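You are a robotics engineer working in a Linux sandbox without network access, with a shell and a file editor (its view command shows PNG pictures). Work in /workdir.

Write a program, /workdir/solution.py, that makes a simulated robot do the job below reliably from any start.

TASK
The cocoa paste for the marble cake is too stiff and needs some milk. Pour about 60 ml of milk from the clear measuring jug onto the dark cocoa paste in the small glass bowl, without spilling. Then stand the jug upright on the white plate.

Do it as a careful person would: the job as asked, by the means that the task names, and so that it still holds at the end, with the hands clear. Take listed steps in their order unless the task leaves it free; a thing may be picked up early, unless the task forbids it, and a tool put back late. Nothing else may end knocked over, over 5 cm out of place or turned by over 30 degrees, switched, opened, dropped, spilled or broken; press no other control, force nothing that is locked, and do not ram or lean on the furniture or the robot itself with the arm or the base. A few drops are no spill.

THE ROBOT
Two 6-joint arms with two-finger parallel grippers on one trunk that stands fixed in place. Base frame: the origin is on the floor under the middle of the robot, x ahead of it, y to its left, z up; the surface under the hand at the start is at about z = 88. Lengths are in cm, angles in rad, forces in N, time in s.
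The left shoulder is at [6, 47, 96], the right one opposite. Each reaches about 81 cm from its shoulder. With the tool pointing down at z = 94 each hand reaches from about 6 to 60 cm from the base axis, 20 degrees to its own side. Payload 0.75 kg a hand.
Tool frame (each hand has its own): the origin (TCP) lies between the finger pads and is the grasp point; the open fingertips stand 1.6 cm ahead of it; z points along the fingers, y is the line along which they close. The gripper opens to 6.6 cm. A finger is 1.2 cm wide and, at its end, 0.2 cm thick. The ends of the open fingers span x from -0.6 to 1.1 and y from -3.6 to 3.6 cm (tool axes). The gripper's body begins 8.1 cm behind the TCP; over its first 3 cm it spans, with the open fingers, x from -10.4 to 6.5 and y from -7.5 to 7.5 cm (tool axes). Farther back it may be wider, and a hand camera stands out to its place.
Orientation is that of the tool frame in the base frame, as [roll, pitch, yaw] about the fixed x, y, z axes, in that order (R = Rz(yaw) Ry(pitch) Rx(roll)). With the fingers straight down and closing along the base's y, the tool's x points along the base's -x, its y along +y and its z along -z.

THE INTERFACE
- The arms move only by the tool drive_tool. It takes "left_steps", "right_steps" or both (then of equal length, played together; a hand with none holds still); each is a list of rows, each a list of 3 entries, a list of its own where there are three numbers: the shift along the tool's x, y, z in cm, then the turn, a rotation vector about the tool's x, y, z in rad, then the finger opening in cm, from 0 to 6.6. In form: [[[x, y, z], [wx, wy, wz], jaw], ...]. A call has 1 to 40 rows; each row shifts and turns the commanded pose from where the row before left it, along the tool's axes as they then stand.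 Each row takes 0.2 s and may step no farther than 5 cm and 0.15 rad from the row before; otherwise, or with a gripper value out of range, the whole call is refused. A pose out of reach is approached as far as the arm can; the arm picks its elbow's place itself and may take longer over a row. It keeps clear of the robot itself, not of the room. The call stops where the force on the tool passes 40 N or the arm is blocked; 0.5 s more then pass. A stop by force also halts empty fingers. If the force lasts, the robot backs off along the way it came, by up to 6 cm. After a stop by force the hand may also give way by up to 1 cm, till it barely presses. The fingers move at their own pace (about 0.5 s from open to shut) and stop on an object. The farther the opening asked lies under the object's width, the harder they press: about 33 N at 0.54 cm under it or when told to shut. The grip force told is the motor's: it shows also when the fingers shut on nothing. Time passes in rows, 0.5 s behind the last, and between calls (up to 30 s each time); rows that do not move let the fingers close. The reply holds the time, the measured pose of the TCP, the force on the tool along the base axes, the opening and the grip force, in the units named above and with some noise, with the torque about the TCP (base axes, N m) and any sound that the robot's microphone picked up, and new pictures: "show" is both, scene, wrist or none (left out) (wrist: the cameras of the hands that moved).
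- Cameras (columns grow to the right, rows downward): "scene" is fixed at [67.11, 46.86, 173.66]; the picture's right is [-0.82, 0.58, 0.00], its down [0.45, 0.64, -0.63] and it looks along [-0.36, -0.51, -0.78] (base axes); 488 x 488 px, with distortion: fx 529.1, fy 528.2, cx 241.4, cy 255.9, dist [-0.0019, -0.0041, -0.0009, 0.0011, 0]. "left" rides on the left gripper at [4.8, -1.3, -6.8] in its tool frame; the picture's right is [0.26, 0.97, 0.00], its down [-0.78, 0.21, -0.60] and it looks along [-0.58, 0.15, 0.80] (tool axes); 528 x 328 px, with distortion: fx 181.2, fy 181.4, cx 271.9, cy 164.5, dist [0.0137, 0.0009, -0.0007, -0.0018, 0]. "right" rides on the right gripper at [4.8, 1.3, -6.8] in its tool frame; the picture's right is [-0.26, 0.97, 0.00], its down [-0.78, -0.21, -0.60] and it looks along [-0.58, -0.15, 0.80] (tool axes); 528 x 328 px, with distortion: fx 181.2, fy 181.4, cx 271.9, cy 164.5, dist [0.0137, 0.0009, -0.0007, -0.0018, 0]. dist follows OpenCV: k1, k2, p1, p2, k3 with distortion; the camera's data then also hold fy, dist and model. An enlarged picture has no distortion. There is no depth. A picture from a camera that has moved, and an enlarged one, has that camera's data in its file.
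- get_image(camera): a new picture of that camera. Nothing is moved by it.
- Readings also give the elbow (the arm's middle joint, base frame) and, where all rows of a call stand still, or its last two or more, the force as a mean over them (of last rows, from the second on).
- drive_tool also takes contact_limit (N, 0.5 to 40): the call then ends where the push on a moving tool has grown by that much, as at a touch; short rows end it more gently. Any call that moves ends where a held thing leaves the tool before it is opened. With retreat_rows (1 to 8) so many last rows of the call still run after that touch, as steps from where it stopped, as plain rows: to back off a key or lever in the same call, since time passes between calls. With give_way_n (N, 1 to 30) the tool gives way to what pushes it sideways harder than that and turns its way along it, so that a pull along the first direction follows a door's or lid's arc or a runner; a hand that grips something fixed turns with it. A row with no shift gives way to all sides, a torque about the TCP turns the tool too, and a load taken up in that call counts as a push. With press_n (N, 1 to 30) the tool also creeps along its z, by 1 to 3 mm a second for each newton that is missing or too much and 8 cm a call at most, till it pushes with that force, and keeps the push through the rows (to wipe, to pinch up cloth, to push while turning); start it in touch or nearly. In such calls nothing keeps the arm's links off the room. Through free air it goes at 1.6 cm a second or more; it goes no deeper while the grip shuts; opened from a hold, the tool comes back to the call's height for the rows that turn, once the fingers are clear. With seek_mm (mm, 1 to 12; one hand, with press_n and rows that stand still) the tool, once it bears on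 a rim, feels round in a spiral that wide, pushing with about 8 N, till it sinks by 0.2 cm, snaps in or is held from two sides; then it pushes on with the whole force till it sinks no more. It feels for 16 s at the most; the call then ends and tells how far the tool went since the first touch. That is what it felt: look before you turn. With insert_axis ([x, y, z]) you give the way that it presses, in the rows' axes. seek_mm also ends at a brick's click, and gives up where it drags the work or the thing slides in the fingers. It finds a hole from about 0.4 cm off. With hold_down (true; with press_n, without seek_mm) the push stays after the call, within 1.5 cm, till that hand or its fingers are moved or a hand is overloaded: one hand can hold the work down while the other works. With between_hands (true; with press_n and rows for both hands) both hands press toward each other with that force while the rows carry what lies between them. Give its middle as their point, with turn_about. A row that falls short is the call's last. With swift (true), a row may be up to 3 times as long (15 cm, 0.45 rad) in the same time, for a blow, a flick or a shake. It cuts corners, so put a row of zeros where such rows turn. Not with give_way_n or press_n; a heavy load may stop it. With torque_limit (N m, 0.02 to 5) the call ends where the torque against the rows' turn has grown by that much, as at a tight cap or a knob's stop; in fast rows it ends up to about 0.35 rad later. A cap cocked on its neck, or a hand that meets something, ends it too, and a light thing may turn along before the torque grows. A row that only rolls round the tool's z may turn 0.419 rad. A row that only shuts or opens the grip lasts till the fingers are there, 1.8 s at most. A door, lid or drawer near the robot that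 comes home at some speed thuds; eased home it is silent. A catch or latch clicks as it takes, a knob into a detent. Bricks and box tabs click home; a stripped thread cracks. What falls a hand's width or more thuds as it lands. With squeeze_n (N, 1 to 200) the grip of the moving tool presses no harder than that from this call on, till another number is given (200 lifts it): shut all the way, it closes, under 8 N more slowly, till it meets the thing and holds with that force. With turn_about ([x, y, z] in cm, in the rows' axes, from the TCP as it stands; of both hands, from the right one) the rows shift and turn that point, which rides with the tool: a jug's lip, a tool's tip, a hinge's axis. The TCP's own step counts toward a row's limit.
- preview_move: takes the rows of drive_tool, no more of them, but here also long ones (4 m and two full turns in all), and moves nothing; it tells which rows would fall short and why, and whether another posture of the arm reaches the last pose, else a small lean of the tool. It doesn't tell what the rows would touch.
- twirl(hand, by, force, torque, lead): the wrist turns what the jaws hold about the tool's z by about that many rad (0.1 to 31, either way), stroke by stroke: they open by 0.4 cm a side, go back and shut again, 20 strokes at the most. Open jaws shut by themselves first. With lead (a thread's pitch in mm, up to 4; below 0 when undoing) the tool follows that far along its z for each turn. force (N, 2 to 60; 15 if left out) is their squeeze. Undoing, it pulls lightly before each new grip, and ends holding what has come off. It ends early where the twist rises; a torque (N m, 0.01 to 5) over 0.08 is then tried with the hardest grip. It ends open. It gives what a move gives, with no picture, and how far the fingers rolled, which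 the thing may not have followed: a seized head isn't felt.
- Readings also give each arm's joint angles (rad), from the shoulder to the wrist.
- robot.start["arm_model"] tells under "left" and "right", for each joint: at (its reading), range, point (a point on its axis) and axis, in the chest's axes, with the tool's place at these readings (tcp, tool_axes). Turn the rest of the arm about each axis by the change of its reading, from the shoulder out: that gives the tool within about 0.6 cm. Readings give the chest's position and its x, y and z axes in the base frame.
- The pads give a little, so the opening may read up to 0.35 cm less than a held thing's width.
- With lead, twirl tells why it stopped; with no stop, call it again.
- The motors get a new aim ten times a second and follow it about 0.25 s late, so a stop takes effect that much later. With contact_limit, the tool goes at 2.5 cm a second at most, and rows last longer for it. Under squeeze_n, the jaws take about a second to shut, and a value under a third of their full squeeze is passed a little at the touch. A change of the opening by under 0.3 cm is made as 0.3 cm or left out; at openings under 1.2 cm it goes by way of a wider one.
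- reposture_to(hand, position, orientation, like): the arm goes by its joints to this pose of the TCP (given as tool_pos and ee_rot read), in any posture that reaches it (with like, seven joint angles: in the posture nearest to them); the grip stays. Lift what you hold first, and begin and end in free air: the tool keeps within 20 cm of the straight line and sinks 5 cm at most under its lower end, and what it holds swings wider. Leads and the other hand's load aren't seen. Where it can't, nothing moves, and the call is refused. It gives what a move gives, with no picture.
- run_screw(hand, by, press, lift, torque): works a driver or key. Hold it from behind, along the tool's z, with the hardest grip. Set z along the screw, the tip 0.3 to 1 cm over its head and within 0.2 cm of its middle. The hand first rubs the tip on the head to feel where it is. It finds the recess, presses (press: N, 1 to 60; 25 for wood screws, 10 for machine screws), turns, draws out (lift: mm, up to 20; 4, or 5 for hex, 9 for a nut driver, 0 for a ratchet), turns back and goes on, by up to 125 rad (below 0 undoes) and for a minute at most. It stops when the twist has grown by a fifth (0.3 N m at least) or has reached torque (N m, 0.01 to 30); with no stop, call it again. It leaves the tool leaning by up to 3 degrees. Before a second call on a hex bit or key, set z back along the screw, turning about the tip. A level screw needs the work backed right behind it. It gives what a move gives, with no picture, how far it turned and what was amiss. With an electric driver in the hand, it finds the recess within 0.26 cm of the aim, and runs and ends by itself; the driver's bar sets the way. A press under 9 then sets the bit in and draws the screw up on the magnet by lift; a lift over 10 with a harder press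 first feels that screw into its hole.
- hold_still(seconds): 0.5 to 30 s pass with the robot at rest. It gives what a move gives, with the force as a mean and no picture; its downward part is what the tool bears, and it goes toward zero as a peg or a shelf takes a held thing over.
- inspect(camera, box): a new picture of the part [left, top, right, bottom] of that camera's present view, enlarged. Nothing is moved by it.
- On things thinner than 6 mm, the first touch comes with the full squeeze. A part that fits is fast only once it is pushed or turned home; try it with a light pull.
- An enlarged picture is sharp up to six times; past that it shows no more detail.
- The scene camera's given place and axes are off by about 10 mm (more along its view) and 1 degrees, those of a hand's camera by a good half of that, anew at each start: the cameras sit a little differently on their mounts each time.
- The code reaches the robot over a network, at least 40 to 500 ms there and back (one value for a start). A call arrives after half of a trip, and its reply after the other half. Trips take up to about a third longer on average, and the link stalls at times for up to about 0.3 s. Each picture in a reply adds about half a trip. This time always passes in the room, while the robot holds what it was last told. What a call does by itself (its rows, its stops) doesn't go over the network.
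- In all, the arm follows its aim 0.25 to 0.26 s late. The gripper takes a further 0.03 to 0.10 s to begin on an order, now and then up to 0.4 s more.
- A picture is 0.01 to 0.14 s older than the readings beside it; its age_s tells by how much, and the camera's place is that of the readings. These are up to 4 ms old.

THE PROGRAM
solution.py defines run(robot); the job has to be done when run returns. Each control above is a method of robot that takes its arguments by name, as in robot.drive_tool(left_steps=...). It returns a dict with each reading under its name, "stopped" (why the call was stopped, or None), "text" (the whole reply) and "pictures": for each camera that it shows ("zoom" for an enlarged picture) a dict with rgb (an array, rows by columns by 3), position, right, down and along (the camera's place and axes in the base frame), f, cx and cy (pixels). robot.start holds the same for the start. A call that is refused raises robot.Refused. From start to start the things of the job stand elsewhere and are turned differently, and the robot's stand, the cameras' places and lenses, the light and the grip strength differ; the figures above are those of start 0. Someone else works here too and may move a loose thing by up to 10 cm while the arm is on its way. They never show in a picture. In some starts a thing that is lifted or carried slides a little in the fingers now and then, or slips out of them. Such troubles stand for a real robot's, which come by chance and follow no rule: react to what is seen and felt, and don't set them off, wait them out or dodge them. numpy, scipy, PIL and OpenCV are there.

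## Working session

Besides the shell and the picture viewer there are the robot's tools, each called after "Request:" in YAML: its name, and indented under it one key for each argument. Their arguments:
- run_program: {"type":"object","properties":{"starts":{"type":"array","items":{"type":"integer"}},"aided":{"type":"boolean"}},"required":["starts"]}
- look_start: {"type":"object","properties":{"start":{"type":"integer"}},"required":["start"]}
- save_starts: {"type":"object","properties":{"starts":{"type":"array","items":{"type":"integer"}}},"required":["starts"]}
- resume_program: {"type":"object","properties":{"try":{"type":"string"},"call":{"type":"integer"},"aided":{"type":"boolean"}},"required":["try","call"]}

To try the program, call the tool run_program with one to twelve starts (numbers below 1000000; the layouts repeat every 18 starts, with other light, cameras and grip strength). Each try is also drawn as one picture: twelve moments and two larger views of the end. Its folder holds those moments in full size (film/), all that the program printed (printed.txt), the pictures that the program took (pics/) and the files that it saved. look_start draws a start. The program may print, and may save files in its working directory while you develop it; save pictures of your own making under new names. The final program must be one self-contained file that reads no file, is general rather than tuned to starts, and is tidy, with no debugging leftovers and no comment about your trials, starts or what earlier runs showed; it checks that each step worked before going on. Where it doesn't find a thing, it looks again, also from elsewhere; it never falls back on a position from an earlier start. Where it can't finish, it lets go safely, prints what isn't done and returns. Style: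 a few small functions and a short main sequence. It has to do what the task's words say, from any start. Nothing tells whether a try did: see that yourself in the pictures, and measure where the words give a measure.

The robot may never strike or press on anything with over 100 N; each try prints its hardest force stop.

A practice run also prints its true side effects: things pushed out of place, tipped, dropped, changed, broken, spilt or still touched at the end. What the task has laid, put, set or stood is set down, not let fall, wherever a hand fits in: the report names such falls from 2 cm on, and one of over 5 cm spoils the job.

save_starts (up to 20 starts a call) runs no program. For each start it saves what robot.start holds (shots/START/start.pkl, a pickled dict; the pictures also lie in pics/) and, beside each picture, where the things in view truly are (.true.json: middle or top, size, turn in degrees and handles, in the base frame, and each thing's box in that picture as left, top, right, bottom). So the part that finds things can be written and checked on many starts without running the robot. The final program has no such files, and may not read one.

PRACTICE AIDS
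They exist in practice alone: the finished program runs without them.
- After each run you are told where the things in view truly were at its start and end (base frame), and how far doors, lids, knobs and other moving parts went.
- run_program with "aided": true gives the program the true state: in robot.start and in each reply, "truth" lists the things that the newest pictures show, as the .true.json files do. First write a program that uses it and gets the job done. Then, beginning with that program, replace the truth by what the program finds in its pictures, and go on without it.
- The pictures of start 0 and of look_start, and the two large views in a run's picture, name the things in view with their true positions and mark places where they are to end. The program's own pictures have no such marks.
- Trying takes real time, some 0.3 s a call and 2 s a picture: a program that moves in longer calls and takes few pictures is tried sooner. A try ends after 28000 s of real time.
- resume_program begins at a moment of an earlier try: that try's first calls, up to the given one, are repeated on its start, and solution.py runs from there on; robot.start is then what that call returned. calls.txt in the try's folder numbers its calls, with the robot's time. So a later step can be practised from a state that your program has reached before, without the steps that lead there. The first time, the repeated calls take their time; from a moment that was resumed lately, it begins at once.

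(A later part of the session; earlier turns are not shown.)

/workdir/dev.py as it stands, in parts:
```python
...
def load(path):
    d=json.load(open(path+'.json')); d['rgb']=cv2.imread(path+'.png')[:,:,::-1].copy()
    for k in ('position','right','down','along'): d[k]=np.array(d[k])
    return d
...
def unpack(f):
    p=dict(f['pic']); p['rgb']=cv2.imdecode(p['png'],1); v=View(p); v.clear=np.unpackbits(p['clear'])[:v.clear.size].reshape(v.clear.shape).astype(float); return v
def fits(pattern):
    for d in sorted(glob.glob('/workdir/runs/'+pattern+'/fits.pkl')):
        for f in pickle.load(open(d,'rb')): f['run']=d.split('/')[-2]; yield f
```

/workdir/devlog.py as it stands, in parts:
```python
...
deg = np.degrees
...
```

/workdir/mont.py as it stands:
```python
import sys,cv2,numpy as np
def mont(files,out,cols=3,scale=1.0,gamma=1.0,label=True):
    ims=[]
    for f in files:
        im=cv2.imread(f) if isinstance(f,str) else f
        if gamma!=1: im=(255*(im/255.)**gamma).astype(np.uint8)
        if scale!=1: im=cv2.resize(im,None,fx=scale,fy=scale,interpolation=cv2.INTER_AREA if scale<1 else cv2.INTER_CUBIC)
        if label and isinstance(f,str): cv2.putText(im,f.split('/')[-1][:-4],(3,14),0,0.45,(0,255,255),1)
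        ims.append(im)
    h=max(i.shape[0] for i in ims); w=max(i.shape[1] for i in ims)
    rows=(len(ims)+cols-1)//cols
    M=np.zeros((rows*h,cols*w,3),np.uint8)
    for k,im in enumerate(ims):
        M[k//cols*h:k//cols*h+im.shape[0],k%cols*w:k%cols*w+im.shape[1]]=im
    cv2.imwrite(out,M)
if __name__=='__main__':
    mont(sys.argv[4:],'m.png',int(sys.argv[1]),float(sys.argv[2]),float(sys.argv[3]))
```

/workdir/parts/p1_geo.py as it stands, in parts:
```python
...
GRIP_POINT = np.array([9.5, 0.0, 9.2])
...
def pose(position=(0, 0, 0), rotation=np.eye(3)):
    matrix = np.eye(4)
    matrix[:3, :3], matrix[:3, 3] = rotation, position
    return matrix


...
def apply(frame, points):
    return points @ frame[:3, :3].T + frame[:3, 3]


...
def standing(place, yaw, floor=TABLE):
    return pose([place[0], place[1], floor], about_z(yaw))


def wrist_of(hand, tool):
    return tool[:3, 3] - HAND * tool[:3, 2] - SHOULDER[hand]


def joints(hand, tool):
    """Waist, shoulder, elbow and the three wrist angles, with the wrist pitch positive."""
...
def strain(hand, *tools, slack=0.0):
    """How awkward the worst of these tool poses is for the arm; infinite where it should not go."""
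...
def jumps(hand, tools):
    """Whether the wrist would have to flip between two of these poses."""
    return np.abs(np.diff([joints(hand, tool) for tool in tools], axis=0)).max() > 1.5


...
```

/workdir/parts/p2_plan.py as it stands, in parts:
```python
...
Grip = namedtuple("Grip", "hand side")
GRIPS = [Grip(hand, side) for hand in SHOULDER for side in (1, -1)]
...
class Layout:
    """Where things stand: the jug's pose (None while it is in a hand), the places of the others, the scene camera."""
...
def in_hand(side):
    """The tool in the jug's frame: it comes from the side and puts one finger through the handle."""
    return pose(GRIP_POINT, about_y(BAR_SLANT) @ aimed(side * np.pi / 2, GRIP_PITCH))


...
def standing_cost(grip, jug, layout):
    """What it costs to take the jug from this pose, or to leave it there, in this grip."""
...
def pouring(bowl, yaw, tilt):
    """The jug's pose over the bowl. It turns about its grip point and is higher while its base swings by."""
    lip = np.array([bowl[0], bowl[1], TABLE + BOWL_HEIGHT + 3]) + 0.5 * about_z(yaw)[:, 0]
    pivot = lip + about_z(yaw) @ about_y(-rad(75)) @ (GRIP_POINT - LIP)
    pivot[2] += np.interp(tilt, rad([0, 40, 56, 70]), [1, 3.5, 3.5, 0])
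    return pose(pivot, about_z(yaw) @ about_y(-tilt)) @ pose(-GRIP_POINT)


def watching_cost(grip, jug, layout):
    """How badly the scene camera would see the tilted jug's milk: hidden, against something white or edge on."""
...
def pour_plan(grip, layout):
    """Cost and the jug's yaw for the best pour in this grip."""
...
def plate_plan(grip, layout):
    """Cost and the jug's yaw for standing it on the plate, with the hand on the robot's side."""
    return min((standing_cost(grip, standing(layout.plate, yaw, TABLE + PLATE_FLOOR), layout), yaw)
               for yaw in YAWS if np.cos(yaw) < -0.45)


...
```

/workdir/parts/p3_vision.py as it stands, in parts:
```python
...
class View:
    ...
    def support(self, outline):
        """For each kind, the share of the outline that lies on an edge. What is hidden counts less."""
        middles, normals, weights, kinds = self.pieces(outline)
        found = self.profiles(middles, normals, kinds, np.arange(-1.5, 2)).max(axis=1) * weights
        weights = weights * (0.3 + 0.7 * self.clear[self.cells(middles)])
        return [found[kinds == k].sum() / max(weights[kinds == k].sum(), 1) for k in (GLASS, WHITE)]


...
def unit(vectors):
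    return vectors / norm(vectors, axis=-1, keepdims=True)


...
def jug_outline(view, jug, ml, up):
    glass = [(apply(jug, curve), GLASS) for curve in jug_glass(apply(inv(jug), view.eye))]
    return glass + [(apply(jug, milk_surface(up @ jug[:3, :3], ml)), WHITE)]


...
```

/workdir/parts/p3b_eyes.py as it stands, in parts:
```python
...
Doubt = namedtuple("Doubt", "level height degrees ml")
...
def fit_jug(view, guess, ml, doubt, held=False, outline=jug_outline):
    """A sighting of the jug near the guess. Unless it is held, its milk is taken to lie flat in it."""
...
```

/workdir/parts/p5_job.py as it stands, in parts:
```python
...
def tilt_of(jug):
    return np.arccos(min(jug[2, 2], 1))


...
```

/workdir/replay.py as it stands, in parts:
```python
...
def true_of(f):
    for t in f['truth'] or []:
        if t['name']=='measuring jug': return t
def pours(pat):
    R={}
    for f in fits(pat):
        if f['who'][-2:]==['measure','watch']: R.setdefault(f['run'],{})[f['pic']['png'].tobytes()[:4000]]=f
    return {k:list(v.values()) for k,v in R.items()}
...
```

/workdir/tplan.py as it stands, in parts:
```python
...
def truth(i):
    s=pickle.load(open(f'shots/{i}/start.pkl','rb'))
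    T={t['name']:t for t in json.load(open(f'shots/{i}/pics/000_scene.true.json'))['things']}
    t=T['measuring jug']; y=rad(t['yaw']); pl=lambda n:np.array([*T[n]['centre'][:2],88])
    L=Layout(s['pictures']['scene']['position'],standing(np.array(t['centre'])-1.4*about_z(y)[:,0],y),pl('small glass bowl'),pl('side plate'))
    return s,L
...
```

Request:
run_program:
  starts: [126,127,128,129,130,131,132,133,134,135,136,137]
  aided: true

```text
start 126: the program ran to its end; ended at 314 s after 168 calls; force stops 0; side effects: none; picture: runs/016_start126/film.png
truly, at the start (base frame, cm): measuring jug middle [39.1, 23.6, 95.2], turned 83.0 degrees; small glass bowl middle [46.6, -14.2, 92.5], turned -17.0 degrees; side plate middle [64.0, 16.0, 89.0], turned -90.0 degrees; oven glove middle [35.7, -76.9, 89.4], turned -86.0 degrees; whisk middle [53.5, 36.0, 90.7], turned -87.0 degrees; pastry brush middle [63.0, -44.5, 88.6], turned -2.0 degrees
truly, at the end (base frame, cm): measuring jug middle [62.9, 15.5, 95.9], turned -149.0 degrees; small glass bowl middle [46.6, -14.2, 92.5], turned -17.0 degrees; side plate middle [64.0, 16.0, 89.0], turned -90.0 degrees; oven glove middle [35.7, -76.9, 89.4], turned -86.0 degrees; kitchen scale tare button middle [41.6, 74.2, 89.9], slid to -0.0 (shut 0.0, open 0.2); kitchen scale middle [50.0, 80.0, 88.9], turned -88.0 degrees
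truly, parts that move: kitchen scale tare button slides from 0 (shut) to 2 (open) mm: -0 at the start, -0 to -0 on the way, -0 at the end; top tool cabinet drawer slides from 0 (shut) to 475 (open) mm: 0 at the start, 0 to 0 on the way, 0 at the end; baking cupboard drawer slides from 0 (shut) to 475 (open) mm: 0 at the start, 0 to 0 on the way, 0 at the end
Poured 58 ml.

start 127: the program ran to its end; ended at 315 s after 163 calls; force stops 0; side effects: none; picture: runs/016_start127/film.png
truly, at the start (base frame, cm): measuring jug middle [39.9, 2.5, 95.2], turned 78.0 degrees; small glass bowl middle [35.6, -20.4, 92.5], turned -79.0 degrees; side plate middle [64.0, 6.0, 89.0], turned -90.0 degrees; whisk middle [53.5, 26.0, 90.7], turned -87.0 degrees
truly, at the end (base frame, cm): measuring jug middle [62.8, 5.0, 95.9], turned -154.0 degrees; small glass bowl middle [35.6, -20.4, 92.5], turned -79.0 degrees; side plate middle [64.0, 6.0, 89.0], turned -90.0 degrees; oven glove middle [35.7, -86.9, 89.4], turned -86.0 degrees; kitchen scale tare button middle [41.6, 64.2, 89.9], slid to -0.0 (shut 0.0, open 0.2); kitchen scale middle [50.0, 70.0, 88.9], turned -88.0 degrees
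truly, parts that move: kitchen scale tare button slides from 0 (shut) to 2 (open) mm: -0 at the start, -0 to -0 on the way, -0 at the end; baking cupboard drawer slides from 0 (shut) to 475 (open) mm: 0 at the start, 0 to 0 on the way, 0 at the end
Poured 59 ml.

start 128: the program ran to its end; ended at 36 s after 21 calls; force stops 0; side effects: none; picture: runs/016_start128/film.png
truly, at the start (base frame, cm): measuring jug middle [36.5, -5.5, 95.2], turned -176.0 degrees; small glass bowl middle [51.4, -30.8, 92.5], turned -74.0 degrees; side plate middle [64.0, 1.0, 89.0], turned -90.0 degrees; kitchen scale tare button middle [41.6, 59.2, 89.9], slid to -0.0 (shut 0.0, open 0.2); kitchen scale middle [50.0, 65.0, 88.9], turned -88.0 degrees; whisk middle [53.5, 21.0, 90.7], turned -87.0 degrees
truly, at the end (base frame, cm): measuring jug middle [36.5, -5.5, 95.2], turned -176.0 degrees; small glass bowl middle [51.4, -30.8, 92.5], turned -74.0 degrees; side plate middle [64.0, 1.0, 89.0], turned -90.0 degrees; oven glove middle [35.7, -91.9, 89.4], turned -86.0 degrees; kitchen scale tare button middle [41.6, 59.2, 89.9], slid to -0.0 (shut 0.0, open 0.2); kitchen scale middle [50.0, 65.0, 88.9], turned -88.0 degrees
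truly, parts that move: kitchen scale tare button slides from 0 (shut) to 2 (open) mm: -0 at the start, -0 to -0 on the way, -0 at the end
Trying again: no grip on the handle leads on from here.
Trying again: no grip on the handle leads on from here.
Trying again: no grip on the handle leads on from here.
Trying again: no grip on the handle leads on from here.
Not done: pouring the milk and standing the jug on the plate.

start 129: the program ran to its end; ended at 314 s after 155 calls; force stops 0; side effects: none; picture: runs/016_start129/film.png
truly, at the start (base frame, cm): measuring jug middle [36.0, -6.7, 95.2], turned -3.0 degrees; small glass bowl middle [49.5, -28.8, 92.5], turned -111.0 degrees; side plate middle [64.0, 1.0, 89.0], turned -90.0 degrees; kitchen scale tare button middle [41.6, 59.2, 89.9], slid to -0.0 (shut 0.0, open 0.2); kitchen scale middle [50.0, 65.0, 88.9], turned -88.0 degrees; whisk middle [53.5, 21.0, 90.7], turned -87.0 degrees
truly, at the end (base frame, cm): measuring jug middle [62.6, 0.1, 95.9], turned -148.0 degrees; small glass bowl middle [49.5, -28.8, 92.5], turned -111.0 degrees; side plate middle [64.0, 1.0, 89.0], turned -90.0 degrees; kitchen scale tare button middle [41.6, 59.2, 89.9], slid to -0.0 (shut 0.0, open 0.2)
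truly, parts that move: kitchen scale tare button slides from 0 (shut) to 2 (open) mm: -0 at the start, -0 to -0 on the way, -0 at the end; baking cupboard drawer slides from 0 (shut) to 475 (open) mm: 0 at the start, 0 to 0 on the way, 0 at the end; top tool cabinet drawer slides from 0 (shut) to 475 (open) mm: 0 at the start, 0 to 0 on the way, 0 at the end
Poured 57 ml.

start 130: the program ran to its end; ended at 232 s after 118 calls; force stops 0; side effects: none; picture: runs/016_start130/film.png
truly, at the start (base frame, cm): measuring jug middle [36.0, 18.0, 95.2], turned 84.0 degrees; small glass bowl middle [38.8, -5.3, 92.5], turned -178.0 degrees; side plate middle [64.0, 6.0, 89.0], turned -90.0 degrees; whisk middle [53.5, 26.0, 90.7], turned -87.0 degrees; loaf tin middle [65.5, -44.5, 91.5], turned 2.0 degrees; pastry brush middle [63.0, -54.5, 88.6], turned -2.0 degrees
truly, at the end (base frame, cm): measuring jug middle [63.1, 5.1, 95.9], turned -155.0 degrees; small glass bowl middle [38.8, -5.3, 92.5], turned -178.0 degrees; side plate middle [64.0, 6.0, 89.0], turned -90.0 degrees; kitchen scale tare button middle [41.6, 64.2, 89.9], slid to -0.0 (shut 0.0, open 0.2); kitchen scale middle [50.0, 70.0, 88.9], turned -88.0 degrees
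truly, parts that move: kitchen scale tare button slides from 0 (shut) to 2 (open) mm: -0 at the start, -0 to -0 on the way, -0 at the end; top tool cabinet drawer slides from 0 (shut) to 475 (open) mm: 0 at the start, 0 to 0 on the way, 0 at the end
Poured 59 ml.

start 131: the program ran to its end; ended at 340 s after 163 calls; force stops 0; side effects: none; picture: runs/016_start131/film.png
truly, at the start (base frame, cm): measuring jug middle [37.2, 11.7, 95.2], turned -173.0 degrees; small glass bowl middle [44.0, -9.8, 92.5], turned -45.0 degrees; side plate middle [69.0, 11.0, 89.0], turned -90.0 degrees; oven glove middle [40.7, -81.9, 89.4], turned -86.0 degrees
truly, at the end (base frame, cm): measuring jug middle [68.1, 10.5, 95.9], turned -150.0 degrees; small glass bowl middle [44.0, -9.8, 92.5], turned -45.0 degrees; side plate middle [69.0, 11.0, 89.0], turned -90.0 degrees; oven glove middle [40.7, -81.9, 89.4], turned -86.0 degrees; kitchen scale tare button middle [46.6, 69.2, 89.9], slid to -0.0 (shut 0.0, open 0.2); kitchen scale middle [55.0, 75.0, 88.9], turned -88.0 degrees
truly, parts that move: kitchen scale tare button slides from 0 (shut) to 2 (open) mm: -0 at the start, -0 to -0 on the way, -0 at the end; baking cupboard drawer slides from 0 (shut) to 475 (open) mm: 0 at the start, 0 to 0 on the way, 0 at the end
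Poured 61 ml.

start 132: the program ran to its end; ended at 264 s after 115 calls; force stops 0; side effects: none; picture: runs/016_start132/film.png
truly, at the start (base frame, cm): measuring jug middle [37.2, 6.9, 95.2], turned -75.0 degrees; small glass bowl middle [38.1, -19.5, 92.5], turned 71.0 degrees; side plate middle [64.0, 6.0, 89.0], turned -90.0 degrees; whisk middle [53.5, 26.0, 90.7], turned -87.0 degrees
truly, at the end (base frame, cm): measuring jug middle [62.9, 5.5, 95.9], turned -147.0 degrees; small glass bowl middle [38.1, -19.5, 92.5], turned 71.0 degrees; side plate middle [64.0, 6.0, 89.0], turned -90.0 degrees; oven glove middle [35.6, -86.9, 89.4], turned -86.0 degrees; kitchen scale tare button middle [41.6, 64.2, 89.9], slid to -0.0 (shut 0.0, open 0.2); kitchen scale middle [50.0, 70.0, 88.9], turned -88.0 degrees
truly, parts that move: kitchen scale tare button slides from 0 (shut) to 2 (open) mm: -0 at the start, -0 to -0 on the way, -0 at the end; baking cupboard drawer slides from 0 (shut) to 475 (open) mm: 0 at the start, 0 to 0 on the way, 0 at the end
Poured 64 ml.

start 133: the program ran to its end; ended at 293 s after 128 calls; force stops 0; side effects: none; picture: runs/016_start133/film.png
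truly, at the start (base frame, cm): measuring jug middle [31.4, 13.4, 95.2], turned -176.0 degrees; small glass bowl middle [43.4, -16.3, 92.5], turned -173.0 degrees; side plate middle [64.0, 6.0, 89.0], turned -90.0 degrees; whisk middle [53.5, 26.0, 90.7], turned -87.0 degrees
truly, at the end (base frame, cm): measuring jug middle [62.8, 5.4, 95.9], turned -153.0 degrees; small glass bowl middle [43.4, -16.3, 92.5], turned -173.0 degrees; side plate middle [64.0, 6.0, 89.0], turned -90.0 degrees; oven glove middle [35.7, -86.9, 89.4], turned -86.0 degrees; kitchen scale tare button middle [41.6, 64.2, 89.9], slid to -0.0 (shut 0.0, open 0.2); kitchen scale middle [50.0, 70.0, 88.9], turned -88.0 degrees
truly, parts that move: kitchen scale tare button slides from 0 (shut) to 2 (open) mm: -0 at the start, -0 to -0 on the way, -0 at the end; baking cupboard drawer slides from 0 (shut) to 475 (open) mm: 0 at the start, 0 to 0 on the way, 0 at the end; top tool cabinet drawer slides from 0 (shut) to 475 (open) mm: 0 at the start, 0 to 0 on the way, 0 at the end
Poured 61 ml.

start 134: the program ran to its end; ended at 386 s after 168 calls; force stops 0; side effects: none; picture: runs/016_start134/film.png
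truly, at the start (base frame, cm): measuring jug middle [38.6, 16.0, 95.2], turned 110.0 degrees; small glass bowl middle [34.4, -10.6, 92.5], turned 127.0 degrees; side plate middle [64.0, 11.0, 89.0], turned -90.0 degrees; pastry brush middle [63.0, -49.5, 88.6], turned -2.0 degrees; whisk middle [53.5, 31.0, 90.7], turned -87.0 degrees; oven glove middle [35.7, -81.9, 89.4], turned -86.0 degrees; loaf tin middle [65.5, -39.5, 91.5], turned 2.0 degrees
truly, at the end (base frame, cm): measuring jug middle [63.0, 10.4, 95.9], turned -152.0 degrees; small glass bowl middle [34.4, -10.6, 92.5], turned 127.0 degrees; side plate middle [64.0, 11.0, 89.0], turned -90.0 degrees; oven glove middle [35.7, -81.9, 89.4], turned -86.0 degrees; kitchen scale tare button middle [41.6, 69.2, 89.9], slid to -0.0 (shut 0.0, open 0.2); kitchen scale middle [50.0, 75.0, 88.9], turned -88.0 degrees
truly, parts that move: kitchen scale tare button slides from 0 (shut) to 2 (open) mm: -0 at the start, -0 to -0 on the way, -0 at the end; baking cupboard drawer slides from 0 (shut) to 475 (open) mm: 0 at the start, 0 to 0 on the way, 0 at the end; oven door turns from 0 (shut) to 88 (open) degrees: -0 at the start, -0 to -0 on the way, -0 at the end; top tool cabinet drawer slides from 0 (shut) to 475 (open) mm: 0 at the start, 0 to 0 on the way, 0 at the end
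Poured 63 ml.

start 135: the program ran to its end; ended at 459 s after 212 calls; force stops 0; side effects: none; picture: runs/016_start135/film.png
truly, at the start (base frame, cm): measuring jug middle [44.3, 11.1, 95.2], turned 93.0 degrees; small glass bowl middle [42.7, -14.7, 92.5], turned -102.0 degrees; side plate middle [64.0, 16.0, 89.0], turned -90.0 degrees; oven glove middle [35.7, -76.9, 89.4], turned -86.0 degrees; pastry brush middle [63.0, -44.5, 88.6], turned -2.0 degrees
truly, at the end (base frame, cm): measuring jug middle [62.9, 15.3, 95.9], turned -156.0 degrees; small glass bowl middle [42.7, -14.7, 92.5], turned -102.0 degrees; side plate middle [64.0, 16.0, 89.0], turned -90.0 degrees; kitchen scale tare button middle [41.6, 74.2, 89.9], slid to -0.0 (shut 0.0, open 0.2); kitchen scale middle [50.0, 80.0, 88.9], turned -88.0 degrees
truly, parts that move: kitchen scale tare button slides from 0 (shut) to 2 (open) mm: -0 at the start, -0 to -0 on the way, -0 at the end; baking cupboard drawer slides from 0 (shut) to 475 (open) mm: 0 at the start, 0 to 0 on the way, 0 at the end; top tool cabinet drawer slides from 0 (shut) to 475 (open) mm: 0 at the start, 0 to 0 on the way, 0 at the end
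Trying again: the jug is not before the hand.
Poured 60 ml.

start 136: the program ran to its end; ended at 320 s after 164 calls; force stops 0; side effects: none; picture: runs/016_start136/film.png
truly, at the start (base frame, cm): measuring jug middle [33.7, 11.8, 95.2], turned -97.0 degrees; small glass bowl middle [32.7, -21.1, 92.5], turned -81.0 degrees; side plate middle [64.0, 6.0, 89.0], turned -90.0 degrees; whisk middle [53.5, 26.0, 90.7], turned -87.0 degrees; kitchen scale middle [50.0, 70.0, 88.9], turned -88.0 degrees
truly, at the end (base frame, cm): measuring jug middle [62.9, 5.4, 95.9], turned -150.0 degrees; small glass bowl middle [32.7, -21.1, 92.5], turned -81.0 degrees; side plate middle [64.0, 6.0, 89.0], turned -90.0 degrees; oven glove middle [35.7, -86.9, 89.4], turned -86.0 degrees; kitchen scale middle [50.0, 70.0, 88.9], turned -88.0 degrees
truly, parts that move: baking cupboard drawer slides from 0 (shut) to 475 (open) mm: 0 at the start, 0 to 0 on the way, 0 at the end; top tool cabinet drawer slides from 0 (shut) to 475 (open) mm: 0 at the start, 0 to 0 on the way, 0 at the end; kitchen scale tare button slides from 0 (shut) to 2 (open) mm: -0 at the start, -0 to -0 on the way, -0 at the end
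Poured 64 ml.

start 137: the program ran to its end; ended at 209 s after 90 calls; force stops 0; side effects: none; picture: runs/016_start137/film.png
truly, at the start (base frame, cm): measuring jug middle [40.3, 14.3, 95.2], turned -97.0 degrees; small glass bowl middle [40.2, -6.8, 92.5], turned -172.0 degrees; side plate middle [64.0, 11.0, 89.0], turned -90.0 degrees; whisk middle [53.5, 31.0, 90.7], turned -87.0 degrees; oven glove middle [35.7, -81.9, 89.4], turned -86.0 degrees; pastry brush middle [63.0, -49.5, 88.6], turned -2.0 degrees; loaf tin middle [65.5, -39.5, 91.5], turned 2.0 degrees
truly, at the end (base frame, cm): measuring jug middle [63.3, 10.1, 95.9], turned -146.0 degrees; small glass bowl middle [40.2, -6.8, 92.5], turned -172.0 degrees; side plate middle [64.0, 11.0, 89.0], turned -90.0 degrees; kitchen scale tare button middle [41.6, 69.2, 89.9], slid to -0.0 (shut 0.0, open 0.2); kitchen scale middle [50.0, 75.0, 88.9], turned -88.0 degrees
truly, parts that move: kitchen scale tare button slides from 0 (shut) to 2 (open) mm: -0 at the start, -0 to -0 on the way, -0 at the end; baking cupboard drawer slides from 0 (shut) to 475 (open) mm: 0 at the start, 0 to 0 on the way, 0 at the end
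Poured 61 ml.
```

```bash
cd /workdir; grep -H "SHIFT\|SOUND\|STOPPED" runs/016*/dev.txt | cut -c1-200; tail -qn1 runs/016*/dev.txt; head -8 runs/016_start128/dev.txt | cut -c1-170; grep -n -B8 -A8 let_go runs/016_start135/dev.txt | cut -c1-170
```

```text
 314.0 end; calls 168 real 1938 s
 314.4 end; calls 163 real 1811 s
  16.8 end; calls 21 real 88 s
 313.6 end; calls 155 real 1802 s
 231.3 end; calls 118 real 1546 s
 339.1 end; calls 163 real 1885 s
 263.5 end; calls 115 real 1599 s
 292.6 end; calls 128 real 1952 s
 384.7 end; calls 168 real 1977 s
 458.5 end; calls 212 real 1955 s
 319.6 end; calls 164 real 1835 s
 208.1 end; calls 90 real 1536 s
   0.0 survey
   2.0     jaw left 3.6 gap 3.59 [ 30.02  46.95 117.53] TRUE [36.5, -5.5, 95.2] yaw -176.0 tilt 0 z [88.0, 102.5]
   9.8     jaw right 3.6 gap 3.59 [ 28.02 -21.72 117.67] TRUE [36.5, -5.5, 95.2] yaw -176.0 tilt 0 z [88.0, 102.5]
  16.8   o001 plate [65.67 -0.16 87.88] 0.73 TRUE [64.0, 1.0, 89.0] yaw -90.0 tilt 0 z [88.0, 90.0]
  16.8   o002 fit_st [39.51 -6.81 87.49] yaw -176.2 tilt 1.2 ml 99.0 g 0.87 w 0.78 moved 0.2 1deg TRUE [36.5, -5.5, 95.2] yaw -176.0 tilt 0 z [88.0, 102.5]
  16.8   o003 bowl [ 53.02 -31.75  88.46] 0.90 TRUE [51.4, -30.8, 92.5] yaw -74.0 tilt 0 z [88.0, 97.0]
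  16.8 let_go
  16.8 look_round
5-  17.8   o002 fit_st [45.99 11.39 87.54] yaw 93.5 tilt 1.5 ml 120.5 g 0.78 w 0.76 moved 0.3 1deg TRUE [44.3, 11.1, 95.2] yaw 93.0 tilt 0 z [88.0, 102.5]
6-  17.8   o003 bowl [ 44.39 -13.38  87.8 ] 0.86 TRUE [42.7, -14.7, 92.5] yaw -102.0 tilt 0 z [88.0, 97.0]
7-  17.8 pick_up Grip(hand='left', side=-1)
8-  32.7   o004 bowl [ 44.39 -13.38  87.79] 0.87 TRUE [42.7, -14.7, 92.5] yaw -102.0 tilt 0 z [88.0, 97.0]
9-  32.7   o005 aim_at [43.23  7.37 88.65] yaw 91.0 tilt 3.2 ml 121.2 g 0.71 w 0.40 moved 4.3 4deg TRUE [44.3, 11.1, 95.2] yaw 93.0 tilt 0 z [88.0, 102.5]
10-  36.8   o006 aim_at [42.91  7.72 88.24] yaw 91.1 tilt 2.8 ml 122.9 g 0.56 w 0.75 moved 0.6 0deg TRUE [44.3, 11.1, 95.2] yaw 93.0 tilt 0 z [88.0, 102.5]
11-  43.1     settle 2 calls, off 0.18 [ 0.01  0.01 -0.18] lead [ 0.11  0.16 -0.31] 0.6deg F [0.3, -4.8, 4.7] gap 3.60
12-  43.1   o007 aim_at [43.56  7.72 88.01] yaw 91.4 tilt 2.7 ml 115.0 g 0.29 w 0.00 moved 0.6 0deg TRUE [44.3, 11.1, 95.2] yaw 93.0 tilt 0 z [88.0, 102.5]
13:  43.1 let_go
14-  43.1 withdraw
15-  46.0     jaw left 3.6 gap 3.60 [38.55 17.81 98.59] TRUE [44.3, 11.1, 95.2] yaw 93.0 tilt 0 z [88.0, 102.5]
16-  59.6 look_round
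17-  59.6   o008 bowl [ 44.4  -13.39  87.81] 0.87 TRUE [42.7, -14.7, 92.5] yaw -102.0 tilt 0 z [88.0, 97.0]
18-  59.6   o009 plate [65.65 17.55 88.61] 0.74 TRUE [64.0, 16.0, 89.0] yaw -90.0 tilt 0 z [88.0, 90.0]
19-  59.6   o010 fit_st [45.99 11.39 87.99] yaw 93.4 tilt 1.6 ml 122.5 g 0.79 w 0.76 moved 0.2 0deg TRUE [44.3, 11.1, 95.2] yaw 93.0 tilt 0 z [88.0, 102.5]
20-  59.6 pick_up Grip(hand='left', side=-1)
21-  71.4   o011 bowl [ 44.39 -13.38  87.79] 0.87 TRUE [42.7, -14.7, 92.5] yaw -102.0 tilt 0 z [88.0, 97.0]
```

```bash
cd /workdir; cat > pours.py <<'E'
from replay import *
np.set_printoptions(precision=1,formatter={'float':'{:5.1f}'.format})
for run,F in pours(sys.argv[1]).items():
    r=np.array([[f['seen'][1],deg(tilt_of(f['seen'][0])),(true_of(f) or {'tilt':0})['tilt'],100*f['seen'][2],100*f['seen'][3]] for f in F]).T
    v=unpack(F[-1]); J=F[-2]['seen'][0]
    print(run,'into %.2f'%(-unit(J[:3,3]-v.eye)@J[:3,2]),'g %.0f-%.0f w %.0f-%.0f'%(r[3].min(),r[3].max(),r[4].min(),r[4].max()),'tilt err %.1f..%.1f'%((r[1]-r[2])[3:].min(),(r[1]-r[2])[3:].max()))
    print(' ml',r[0]); print(' tt',r[2])
E
python3 pours.py '016*'
```

```text
016_start126 into 0.26 g 83-86 w 73-80 tilt err -0.0..0.9
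 ml [116.1 105.3 103.4 102.8 103.4 102.6  98.1  83.3  65.5  56.6  49.6  45.6  42.4  44.5]
 tt [ 39.0  59.0  64.0  66.0  67.0  69.0  72.0  74.0  75.0  76.0  76.0  77.0  77.0  72.0]
016_start127 into 0.62 g 82-86 w 71-78 tilt err -0.1..0.5
 ml [146.4 149.5 136.9 136.9 136.9 137.0 130.1 119.6 102.3  91.1  83.7  79.3  78.3]
 tt [ 40.0  57.0  59.0  62.0  64.0  66.0  69.0  70.0  72.0  73.0  73.0  73.0  68.0]
016_start129 into -0.32 g 64-82 w 57-72 tilt err -1.3..0.5
 ml [123.3 117.1 117.1 115.3 114.1 112.0 103.5  88.6  74.0  63.4  56.2  58.0]
 tt [ 40.0  61.0  63.0  64.0  66.0  68.0  70.0  73.0  74.0  75.0  75.0  71.0]
016_start130 into 0.43 g 81-87 w 79-84 tilt err -1.2..-0.4
 ml [121.0 108.7 107.1 108.3 105.0 102.6  88.3  67.8  55.9  49.0  49.1]
 tt [ 41.0  60.0  64.0  66.0  68.0  70.0  73.0  75.0  76.0  76.0  70.0]
016_start131 into 0.36 g 84-87 w 71-78 tilt err -0.9..0.2
 ml [142.2 141.5 129.8 129.5 127.9 127.0 117.0  98.4  82.8  74.9  68.8  68.6]
 tt [ 41.0  57.0  61.0  64.0  66.0  68.0  70.0  72.0  73.0  74.0  74.0  68.0]
016_start132 into 0.63 g 78-82 w 68-77 tilt err -1.8..-0.8
 ml [129.0 121.8 121.1 122.9 122.6 114.7 100.1  79.8  63.8  58.9]
 tt [ 41.0  60.0  64.0  66.0  68.0  70.0  72.0  74.0  75.0  70.0]
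016_start133 into 0.29 g 82-85 w 75-80 tilt err -0.8..0.2
 ml [112.6 101.0 100.2  98.9 100.5 100.2  89.2  67.8  53.4  44.4  38.5  38.2]
 tt [ 40.0  60.0  65.0  67.0  68.0  71.0  72.0  75.0  76.0  77.0  78.0  72.0]
016_start134 into 0.67 g 79-87 w 66-78 tilt err -0.9..0.2
 ml [114.8 116.3 102.8 102.8 102.7  97.8  78.9  62.4  51.2  45.8  38.5  40.0]
 tt [ 44.0  61.0  63.0  67.0  70.0  71.0  74.0  75.0  76.0  77.0  77.0  71.0]
016_start135 into 0.00 g 78-86 w 72-76 tilt err -2.1..-1.5
 ml [130.1 119.3 120.6 116.8 115.3 106.7  87.7  68.0  56.8  56.4]
 tt [ 41.0  60.0  64.0  67.0  69.0  71.0  73.0  75.0  76.0  71.0]
016_start136 into 0.39 g 82-85 w 77-87 tilt err -1.1..-0.5
 ml [144.8 145.9 132.8 132.6 133.4 133.3 123.1 104.0  88.6  79.1  72.0  68.9]
 tt [ 41.0  57.0  61.0  64.0  66.0  68.0  70.0  72.0  73.0  74.0  74.0  69.0]
016_start137 into 0.41 g 81-84 w 72-77 tilt err -1.1..-0.5
 ml [131.4 123.0 121.8 120.3 119.7 119.1 104.2  83.7  70.5  60.7  59.6]
 tt [ 41.0  59.0  63.0  65.0  67.0  69.0  71.0  73.0  74.0  75.0  69.0]
```

```bash
cd /workdir; sed -n 20,32p runs/016_start135/dev.txt | cut -c1-170; cat ov.py; python3 ov.py '016_start135' 5,6,7,12,13,14 3 1.0
```

```text
  59.6 pick_up Grip(hand='left', side=-1)
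  71.4   o011 bowl [ 44.39 -13.38  87.79] 0.87 TRUE [42.7, -14.7, 92.5] yaw -102.0 tilt 0 z [88.0, 97.0]
  71.4   o012 aim_at [43.1   7.45 88.65] yaw 90.7 tilt 2.9 ml 117.5 g 0.71 w 0.15 moved 4.3 4deg TRUE [44.3, 11.1, 95.2] yaw 93.0 tilt 0 z [88.0, 102.5]
  75.7   o013 aim_at [42.88  7.71 88.26] yaw 91.2 tilt 2.8 ml 118.3 g 0.58 w 0.74 moved 0.5 1deg TRUE [44.3, 11.1, 95.2] yaw 93.0 tilt 0 z [88.0, 102.5]
  81.8     settle 2 calls, off 0.14 [-0.03 -0.01 -0.13] lead [ 0.09  0.26 -0.42] 1.1deg F [1.9, -3.9, 6.2] gap 3.60
  81.8   o014 aim_at [42.43  8.47 87.67] yaw 91.1 tilt 1.8 ml 115.0 g 0.42 w 0.00 moved 0.8 1deg TRUE [44.3, 11.1, 95.2] yaw 93.0 tilt 0 z [88.0, 102.5]
  87.6     settle 4 calls, off 0.06 [-0.05 -0.   -0.04] lead [-0.07  0.05  0.91] 1.5deg F [1.9, -7.2, -6.4] gap 3.60
  87.6   o015 aim_at [42.5   8.5  87.43] yaw 90.8 tilt 1.1 ml 115.0 g 0.45 w 0.00 moved 0.2 1deg TRUE [44.3, 11.1, 95.2] yaw 93.0 tilt 0 z [88.0, 102.5]
  92.3     settle 2 calls, off 0.11 [ 0.1  -0.04  0.02] lead [ 0.12 -0.2  -0.17] 0.6deg F [-7.3, 12.7, 1.9] gap 3.60
  94.3     jaw left 0.0 gap 0.88 [42.59 18.16 96.44] TRUE [44.4, 10.8, 95.3] yaw 92.0 tilt 0 z [88.0, 102.5]
  94.3   o016 align_ [46.02 11.11 88.02] yaw 92.6 tilt 1.6 ml 119.0 g 0.75 w 0.78 moved 3.8 3deg TRUE [44.4, 10.8, 95.3] yaw 92.0 tilt 0 z [88.0, 102.5]
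  94.3 carry [35.66 17.21 88.  ] yaw 140.0 tilt 0.0 6.0
  94.3   o017 bowl [ 41.51 -15.58  87.8 ] 0.86 TRUE [42.7, -14.7, 92.5] yaw -102.0 tilt 0 z [88.0, 97.0]
# ov.py pattern who [cols scale] : montage of overlays
from dev import *
pat,who=sys.argv[1:3]; cols=int(sys.argv[3]) if len(sys.argv)>3 else 4; sc=float(sys.argv[4]) if len(sys.argv)>4 else .8
ims=[]
for f in fits(pat):
    if any(w in f['who'][-1] for w in who.split(',')) or str(f['n']) in who.split(','):
        im=cv2.imread('runs/%s/o%03d.jpg'%(f['run'],f['n'])); cv2.putText(im,'%s o%d'%(f['run'][9:],f['n']),(3,16),0,.6,(0,255,255),1,cv2.LINE_AA); ims.append(im)
a=int(sys.argv[5]) if len(sys.argv)>5 else 0
print(len(ims)); mont(ims[a:a+24],'m.png',cols,sc)
6
```

View /workdir/m.png

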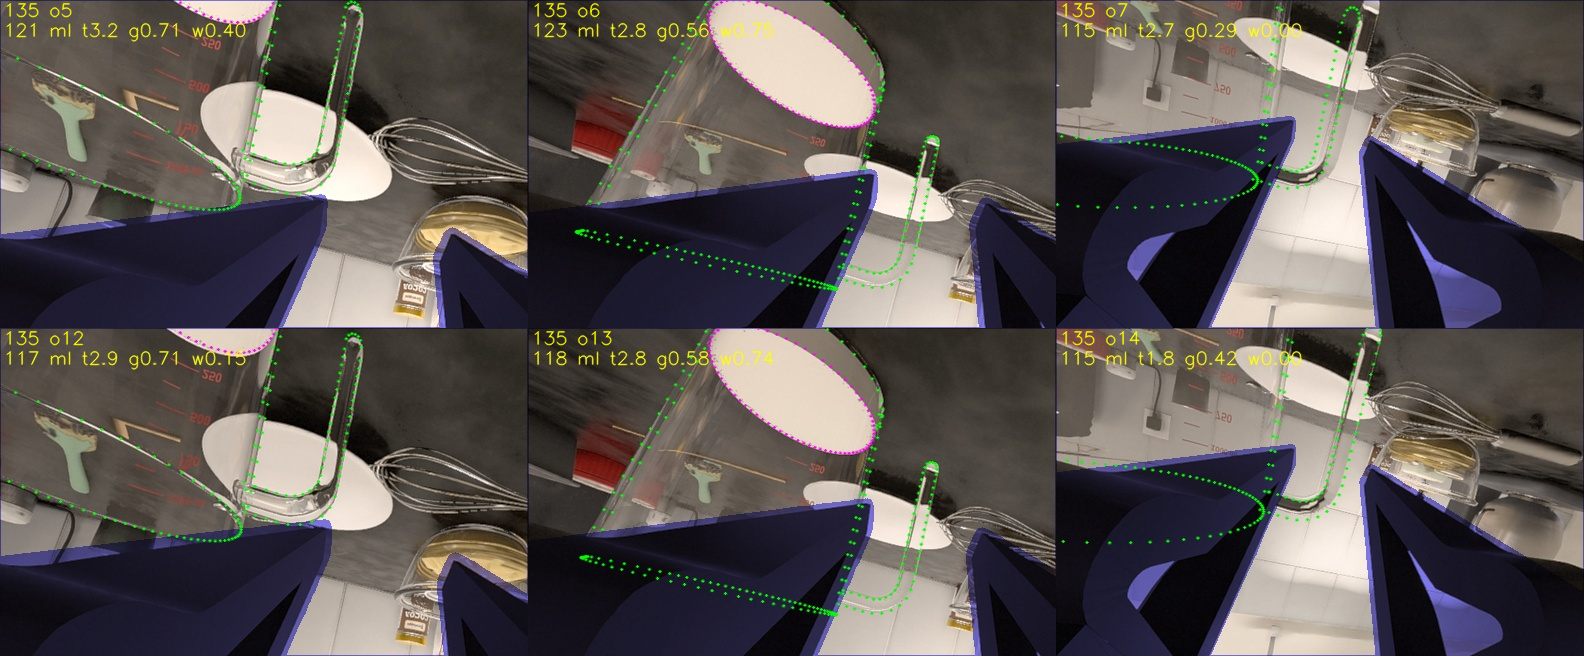

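```bash
cd /workdir; cat > t17.py <<'E'
from dev import *
import dev
def tj(f):
    for t in f['truth'] or []:
        if t['name']=='measuring jug': return t
F=list(fits(sys.argv[1])); rows={}
for i,f in enumerate(F):
    if f['who'][-1]=='aim_at_handle':
        v=unpack(f); J,ml,g,w=f['seen']; h=v.support(jug_outline(v,J,ml,J[:3,2])[:1])[0]
        d=(apply(J,GRIP_POINT)-apply(f['guess'],GRIP_POINT))@J[:3,:3]
        if f['doubt'][0]==2: print(); print(f['run'][9:],'o%d'%f['n'],end=' ')
        print('| g%.2f h%.2f w%.2f d%s'%(g,h,w,'%4.1f %4.1f %4.1f'%tuple(d)),end=' ')
        last=f
    if f['who'][-1]=='align_scene' and tj(f) and tj(last):
        print('=> push',(np.array(tj(f)['centre'])-tj(last)['centre']).round(1),tj(f)['yaw']-tj(last)['yaw'],'gap %.2f'%f['gap'],end='')
E
python3 t17.py '016*'
```

```text
126 o5 | g0.64 h0.64 w0.57 d-0.5 -1.2  0.8 | g0.57 h0.59 w0.72 d-0.9  0.4  0.1 | g0.45 h0.73 w0.00 d-0.7  0.1  0.1 => push [0.2 0.  0.1] 2.0 gap 0.88
126 o16 | g0.78 h0.81 w0.82 d-0.6 -1.4  0.0 | g0.70 h0.64 w0.82 d-0.0 -0.2  0.1 | g0.50 h0.64 w0.63 d 0.5 -0.2  0.1 => push [0.1 0.  0.1] 0.0 gap 0.83
126 o46 | g0.80 h0.78 w0.69 d 1.8 -1.1 -1.7 | g0.72 h0.71 w0.81 d 0.9  0.7  0.3 | g0.51 h0.72 w0.67 d 0.1  0.5  0.6 | g0.49 h0.70 w0.62 d-0.1  0.1  0.0 => push [ 0.  -0.1  0.1] 0.0 gap 0.81
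127 o5 | g0.69 h0.79 w0.59 d-0.5 -0.1  0.2 | g0.57 h0.61 w0.75 d 0.1  0.2 -0.1 | g0.46 h0.70 w0.00 d 0.5 -0.2 -0.7 => push [ 0.1 -0.1  0. ] -1.0 gap 0.96
127 o16 | g0.85 h0.83 w0.72 d 0.3 -1.3 -0.3 | g0.70 h0.60 w0.73 d-0.2  0.0  0.0 | g0.49 h0.54 w0.61 d-0.3 -0.0  0.4 => push [0.1 0.  0.1] 0.0 gap 0.89
127 o45 | g0.80 h0.83 w0.74 d-0.8 -0.2 -0.2 | g0.71 h0.64 w0.72 d 0.5 -0.3 -0.1 | g0.50 h0.61 w0.60 d 0.1 -0.0 -0.2 => push [ 0.2 -0.1  0.1] 0.0 gap 0.81
129 o5 | g0.78 h0.81 w0.63 d-0.6 -0.0 -1.0 | g0.60 h0.63 w0.79 d-0.0  0.1  0.2 | g0.49 h0.70 w0.26 d-0.3 -0.2  0.1 => push [-0.2  0.   0.1] 0.0 gap 0.93
129 o16 | g0.68 h0.88 w0.19 d 1.1  0.3  0.8 | g0.57 h0.67 w0.75 d 0.5 -0.7  0.4 | g0.34 h0.60 w0.00 d-0.3 -0.5 -0.1 => push [0. 0. 0.] 0.0 gap 0.93
129 o48 | g0.82 h0.84 w0.75 d-1.1  0.2  0.7 | g0.71 h0.72 w0.78 d 0.4 -0.1  0.1 | g0.57 h0.76 w0.59 d 0.4 -0.1 -0.1 => push [0.1 0.2 0.1] 1.0 gap 0.84
130 o5 | g0.70 h0.75 w0.67 d-1.4 -1.0 -0.1 | g0.57 h0.54 w0.80 d 0.4  0.1  0.0 | g0.45 h0.68 w0.00 d 0.1  0.4 -0.3 => push [ 0.  -0.2  0.1] -1.0 gap 0.86
130 o16 | g0.81 h0.80 w0.81 d-0.9 -0.3  0.1 | g0.71 h0.69 w0.80 d-0.0 -0.1 -0.1 | g0.51 h0.60 w0.67 d 0.3  0.0 -0.1 => push [-0.1  0.1  0.1] 1.0 gap 0.86
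131 o5 | g0.86 h0.89 w0.74 d 0.5 -0.5 -0.9 | g0.70 h0.65 w0.79 d 0.5  0.3  0.1 | g0.59 h0.68 w0.69 d 0.7  0.4  0.1 | g0.54 h0.67 w0.72 d-0.1  0.1  0.1 => push [0.1 0.  0. ] 0.0 gap 0.81
131 o19 | g0.85 h0.92 w0.79 d 0.1 -0.9 -0.4 | g0.76 h0.87 w0.79 d-0.2 -0.1  0.1 | g0.61 h0.79 w0.61 d-0.0 -0.0 -0.2 => push [-0.1  0.1  0. ] 0.0 gap 0.86
131 o47 | g0.85 h0.86 w0.73 d 0.2 -0.1 -1.4 | g0.74 h0.72 w0.79 d 0.2  0.3  0.1 | g0.61 h0.68 w0.67 d 0.2  0.4  0.2 => push [-0.1  0.1  0.1] 0.0 gap 0.84
132 o5 | g0.75 h0.67 w0.75 d 0.4  2.5  0.2 | g0.62 h0.59 w0.77 d 0.0 -0.5  0.0 | g0.48 h0.65 w0.00 d-0.5 -0.6 -0.4 | g0.49 h0.66 w0.00 d-0.0  0.0  0.1 => push [0.  0.1 0.1] 0.0 gap 0.87
132 o32 | g0.80 h0.80 w0.78 d-0.7  1.1  0.4 | g0.66 h0.55 w0.79 d 0.4 -0.1  0.2 | g0.56 h0.60 w0.70 d 0.3 -0.1 -0.1 => push [0.  0.  0.1] 0.0 gap 0.84
133 o5 | g0.83 h0.83 w0.69 d-1.2 -0.8  0.2 | g0.66 h0.56 w0.71 d-0.1  0.0  0.1 | g0.46 h0.58 w0.59 d-0.4 -0.2  0.3 => push [0.4 0.5 0. ] -3.0 gap 0.95
133 o35 | g0.82 h0.77 w0.78 d-0.1 -0.4  0.8 | g0.70 h0.71 w0.81 d-0.1 -0.3 -0.1 | g0.56 h0.74 w0.63 d 0.0 -0.2 -0.4 => push [0.3 0.  0.1] 0.0 gap 0.85
134 o5 | g0.82 h0.86 w0.54 d 0.1  2.0  0.2 | g0.68 h0.67 w0.74 d 0.4  0.1 -0.2 | g0.44 h0.71 w0.24 d-0.1  0.2 -0.1 => push [0. 0. 0.] 1.0 gap 0.84
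134 o16 | g0.82 h0.75 w0.75 d 1.0 -1.5  0.6 | g0.76 h0.73 w0.80 d 0.7  0.5  0.1 | g0.58 h0.74 w0.60 d-0.0  0.2 -0.2 => push [-0.1  0.   0. ] 0.0 gap 0.80
134 o47 | g0.86 h0.87 w0.76 d-1.8  0.6 -0.7 | g0.74 h0.68 w0.79 d-0.1  0.3  0.1 | g0.59 h0.63 w0.66 d 0.5  0.3  0.0 | g0.62 h0.78 w0.65 d 0.0 -0.1 -0.0 => push [ 0.1 -0.3  0.1] 2.0 gap 0.92
135 o5 | g0.71 h0.91 w0.40 d-3.5  2.5 -0.1 | g0.56 h0.60 w0.75 d 0.3  0.3 -0.3 | g0.29 h0.44 w0.00 d-0.0 -0.6 -0.2 
135 o12 | g0.71 h0.92 w0.15 d-3.5  2.6  0.0 | g0.58 h0.63 w0.74 d 0.3  0.2 -0.4 | g0.42 h0.66 w0.00 d 0.6  0.4 -0.4 | g0.45 h0.69 w0.00 d-0.1 -0.1 -0.1 => push [ 0.1 -0.3  0.1] -1.0 gap 0.88
135 o26 | g0.69 h0.72 w0.24 d-2.1 -1.0 -0.4 | g0.74 h0.76 w0.74 d 0.4 -0.1 -0.1 | g0.53 h0.68 w0.60 d 0.4  0.0 -0.2 => push [ 0.1 -0.1  0.1] 0.0 gap 0.95
135 o37 | g0.71 h0.72 w0.52 d-1.3 -1.1  0.5 | g0.50 h0.46 w0.65 d 0.2 -0.5 -0.1 | g0.44 h0.64 w0.00 d 0.2 -0.3 -0.7 => push [0.1 0.2 0. ] 0.0 gap 0.95
135 o66 | g0.83 h0.83 w0.62 d 3.4  0.3 -0.3 | g0.70 h0.69 w0.75 d-0.4  0.1 -0.3 | g0.54 h0.73 w0.56 d-0.5  0.1 -0.4 => push [ 0.  -0.1  0. ] 0.0 gap 0.82
136 o5 | g0.82 h0.86 w0.58 d 1.2  0.5  1.0 | g0.74 h0.73 w0.77 d 0.4 -0.1 -0.0 | g0.53 h0.75 w0.59 d-0.2 -0.2 -0.0 => push [0.3 0.1 0. ] 2.0 gap 0.84
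136 o17 | g0.81 h0.85 w0.72 d 0.5 -1.4 -1.8 | g0.62 h0.55 w0.70 d 0.2 -0.7  0.3 | g0.48 h0.55 w0.69 d 0.5 -0.9  1.0 | g0.50 h0.72 w0.56 d-0.2 -0.1  0.1 => push [-0.1  0.2  0. ] 358.0 gap 0.81
136 o46 | g0.84 h0.84 w0.76 d-0.9  0.2 -1.5 | g0.71 h0.75 w0.77 d 0.6  0.6  0.2 | g0.54 h0.75 w0.65 d 0.2  0.2  0.2 => push [-0.2  0.   0.1] -1.0 gap 0.84
137 o5 | g0.84 h0.78 w0.73 d 2.0  0.0  0.1 | g0.72 h0.67 w0.79 d 0.2  0.0  0.2 | g0.57 h0.73 w0.69 d 0.1  0.2  0.1 => push [0.3 0.  0.1] 2.0 gap 0.94
```

```bash
cd /workdir; cat > t18.py <<'E'
from dev import *
import dev
F=[f for f in fits('016*') if f['who'][-1]=='aim_at_handle' and f['doubt'][0]==0.6]
V=[unpack(f) for f in F]
def ref(f,v):
    J=f['seen'][0]
    if f['run'].endswith('135') and f['n']==7:
        J=pose([-.45,.76,-.57])@f['guess']; J=fit_jug(v,J,115,Doubt(.3,.3,1.2,15)).jug
    return J
R=[ref(f,v) for f,v in zip(F,V)]
def hs(v,s): return v.support(jug_outline(v,s.jug,s.ml,s.jug[:3,2])[:1])[0]
for name,sch in eval(sys.argv[1]).items():
    dev.SCHEDULES=sch; rng=np.random.default_rng(0); E=[]; t0=time.time()
    for f,v,J in zip(F,V,R):
        for k in range(3):
            s=fit_jug(v,pose(rng.normal(0,.55,3))@J,f['ml'],Doubt(.6,.5,1.2,15)); d=(apply(s.jug,GRIP_POINT)-apply(J,GRIP_POINT))@J[:3,:3]
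            E.append([*abs(d),s.glass,hs(v,s)])
    E=np.array(E); bad=norm(E[:,:3],axis=1)>.5
    print(name,'%.2fs'%((time.time()-t0)/len(E)),'bad',bad.sum(),'of',len(E),'good h min %.2f mean min %.2f'%(E[~bad,4].min(),E[~bad,3:].mean(1).min())); print(E[bad])
E
python3 t18.py "{'now':((20,10,5,2.5),(10,5,2.5),(5,5,2.5))}" & python3 t18.py "{'five':((20,10,5,2.5),(10,5,2.5),(5,5,2.5),(7,3.5,2.5),(2.5,2.5,2.5))}"; wait
```

```text
now 1.34s bad 16 of 108 good h min 0.55 mean min 0.46
[[0.22 1.06 0.52 0.41 0.58]
 [0.16 0.48 0.07 0.46 0.73]
 [0.07 0.6  0.26 0.49 0.63]
 [0.09 0.5  0.71 0.41 0.59]
 [0.15 0.21 0.79 0.34 0.56]
 [0.18 0.65 0.13 0.33 0.64]
 [0.06 0.64 0.22 0.55 0.76]
 [0.12 0.74 1.15 0.42 0.48]
 [0.06 0.02 0.85 0.41 0.51]
 [0.68 1.38 0.51 0.4  0.38]
 [0.01 0.28 0.59 0.46 0.65]
 [0.04 0.16 0.53 0.47 0.69]
 [0.06 0.72 0.17 0.41 0.7 ]
 [0.01 0.48 0.22 0.43 0.61]
 [0.01 0.5  0.24 0.42 0.6 ]
 [0.13 0.72 0.4  0.5  0.67]]
five 1.67s bad 14 of 108 good h min 0.55 mean min 0.50
[[0.21 1.05 0.55 0.41 0.58]
 [0.16 0.48 0.07 0.45 0.73]
 [0.08 0.47 0.29 0.5  0.65]
 [0.1  0.38 0.61 0.4  0.59]
 [0.15 0.21 0.79 0.34 0.56]
 [0.01 0.82 0.65 0.34 0.56]
 [0.18 0.73 0.1  0.35 0.67]
 [0.12 0.74 1.15 0.42 0.48]
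 [0.69 1.32 0.53 0.39 0.37]
 [0.   0.32 0.61 0.46 0.63]
 [0.03 0.16 0.53 0.47 0.69]
 [0.   0.48 0.22 0.43 0.61]
 [0.   0.49 0.24 0.43 0.61]
 [0.08 0.61 0.06 0.53 0.72]]
```

```bash
cd /workdir; cat > t19.py <<'E'
from tplan import *
s,L0=truth(2)
L=Layout(np.array(json.load(open('runs/016_start128/pics/000_scene.json'))['position']),standing([39.5,-6.8],rad(-176)),np.array([53,-31.75,88]),np.array([65.67,-.16,88]))
print(L.eye)
for g in GRIPS: print(g,standing_cost(g,L.jug,L),pour_plan(g,L),plate_plan(g,L))
g=Grip('right',-1)
for yaw in rad(np.arange(90,260,10)):
    tools=[pouring(L.bowl,yaw,t)@in_hand(g.side) for t in rad([0,20,40,55,70,85])]
    print(round(np.degrees(yaw)),'%.1f'%strain(g.hand,*tools),jumps(g.hand,tools),'%.1f'%watching_cost(g,pouring(L.bowl,yaw,rad(75)),L),max(norm(wrist_of(g.hand,t)) for t in tools).round(1),min(joints(g.hand,t)[4] for t in tools).round(2))
E
python3 t19.py; ls runs/016_start128/pics | head
```

```text
[ 82.   63.9 169.5]
Grip(hand='left', side=1) 0.07400062538273444 (inf, np.float64(-3.141592653589793)) (inf, np.float64(-3.141592653589793))
Grip(hand='left', side=-1) inf (inf, np.float64(-3.141592653589793)) (inf, np.float64(-3.141592653589793))
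Grip(hand='right', side=1) inf (np.float64(1.614350583162523), np.float64(-1.3962634015954636)) (inf, np.float64(-3.141592653589793))
Grip(hand='right', side=-1) 0.0 (np.float64(0.9478318370441454), np.float64(2.9670597283903604)) (inf, np.float64(-3.141592653589793))
90 1.3 True 5.1 47.6 0.18
100 1.0 True 4.2 45.0 0.16
110 0.3 False 3.0 42.9 0.34
120 0.3 False 2.1 42.1 0.35
130 0.0 False 1.7 42.3 0.44
140 0.0 False 2.0 43.1 0.66
150 0.0 False 1.6 44.6 0.91
160 0.1 False 0.9 46.7 1.16
170 0.3 False 0.6 49.1 1.39
180 0.4 False 0.6 51.8 1.6
190 inf False 0.6 54.5 1.8
200 inf False 0.7 57.3 1.99
210 inf False 0.9 60.0 2.18
220 inf False 1.2 62.6 2.37
230 inf False 1.4 64.9 2.57
240 inf False 2.1 67.0 2.69
250 inf False 3.0 68.9 2.82
000_left.json
000_left.png
000_right.json
000_right.png
000_scene.json
000_scene.png
004_zoom.json
004_zoom.png
008_zoom.json
008_zoom.png
```

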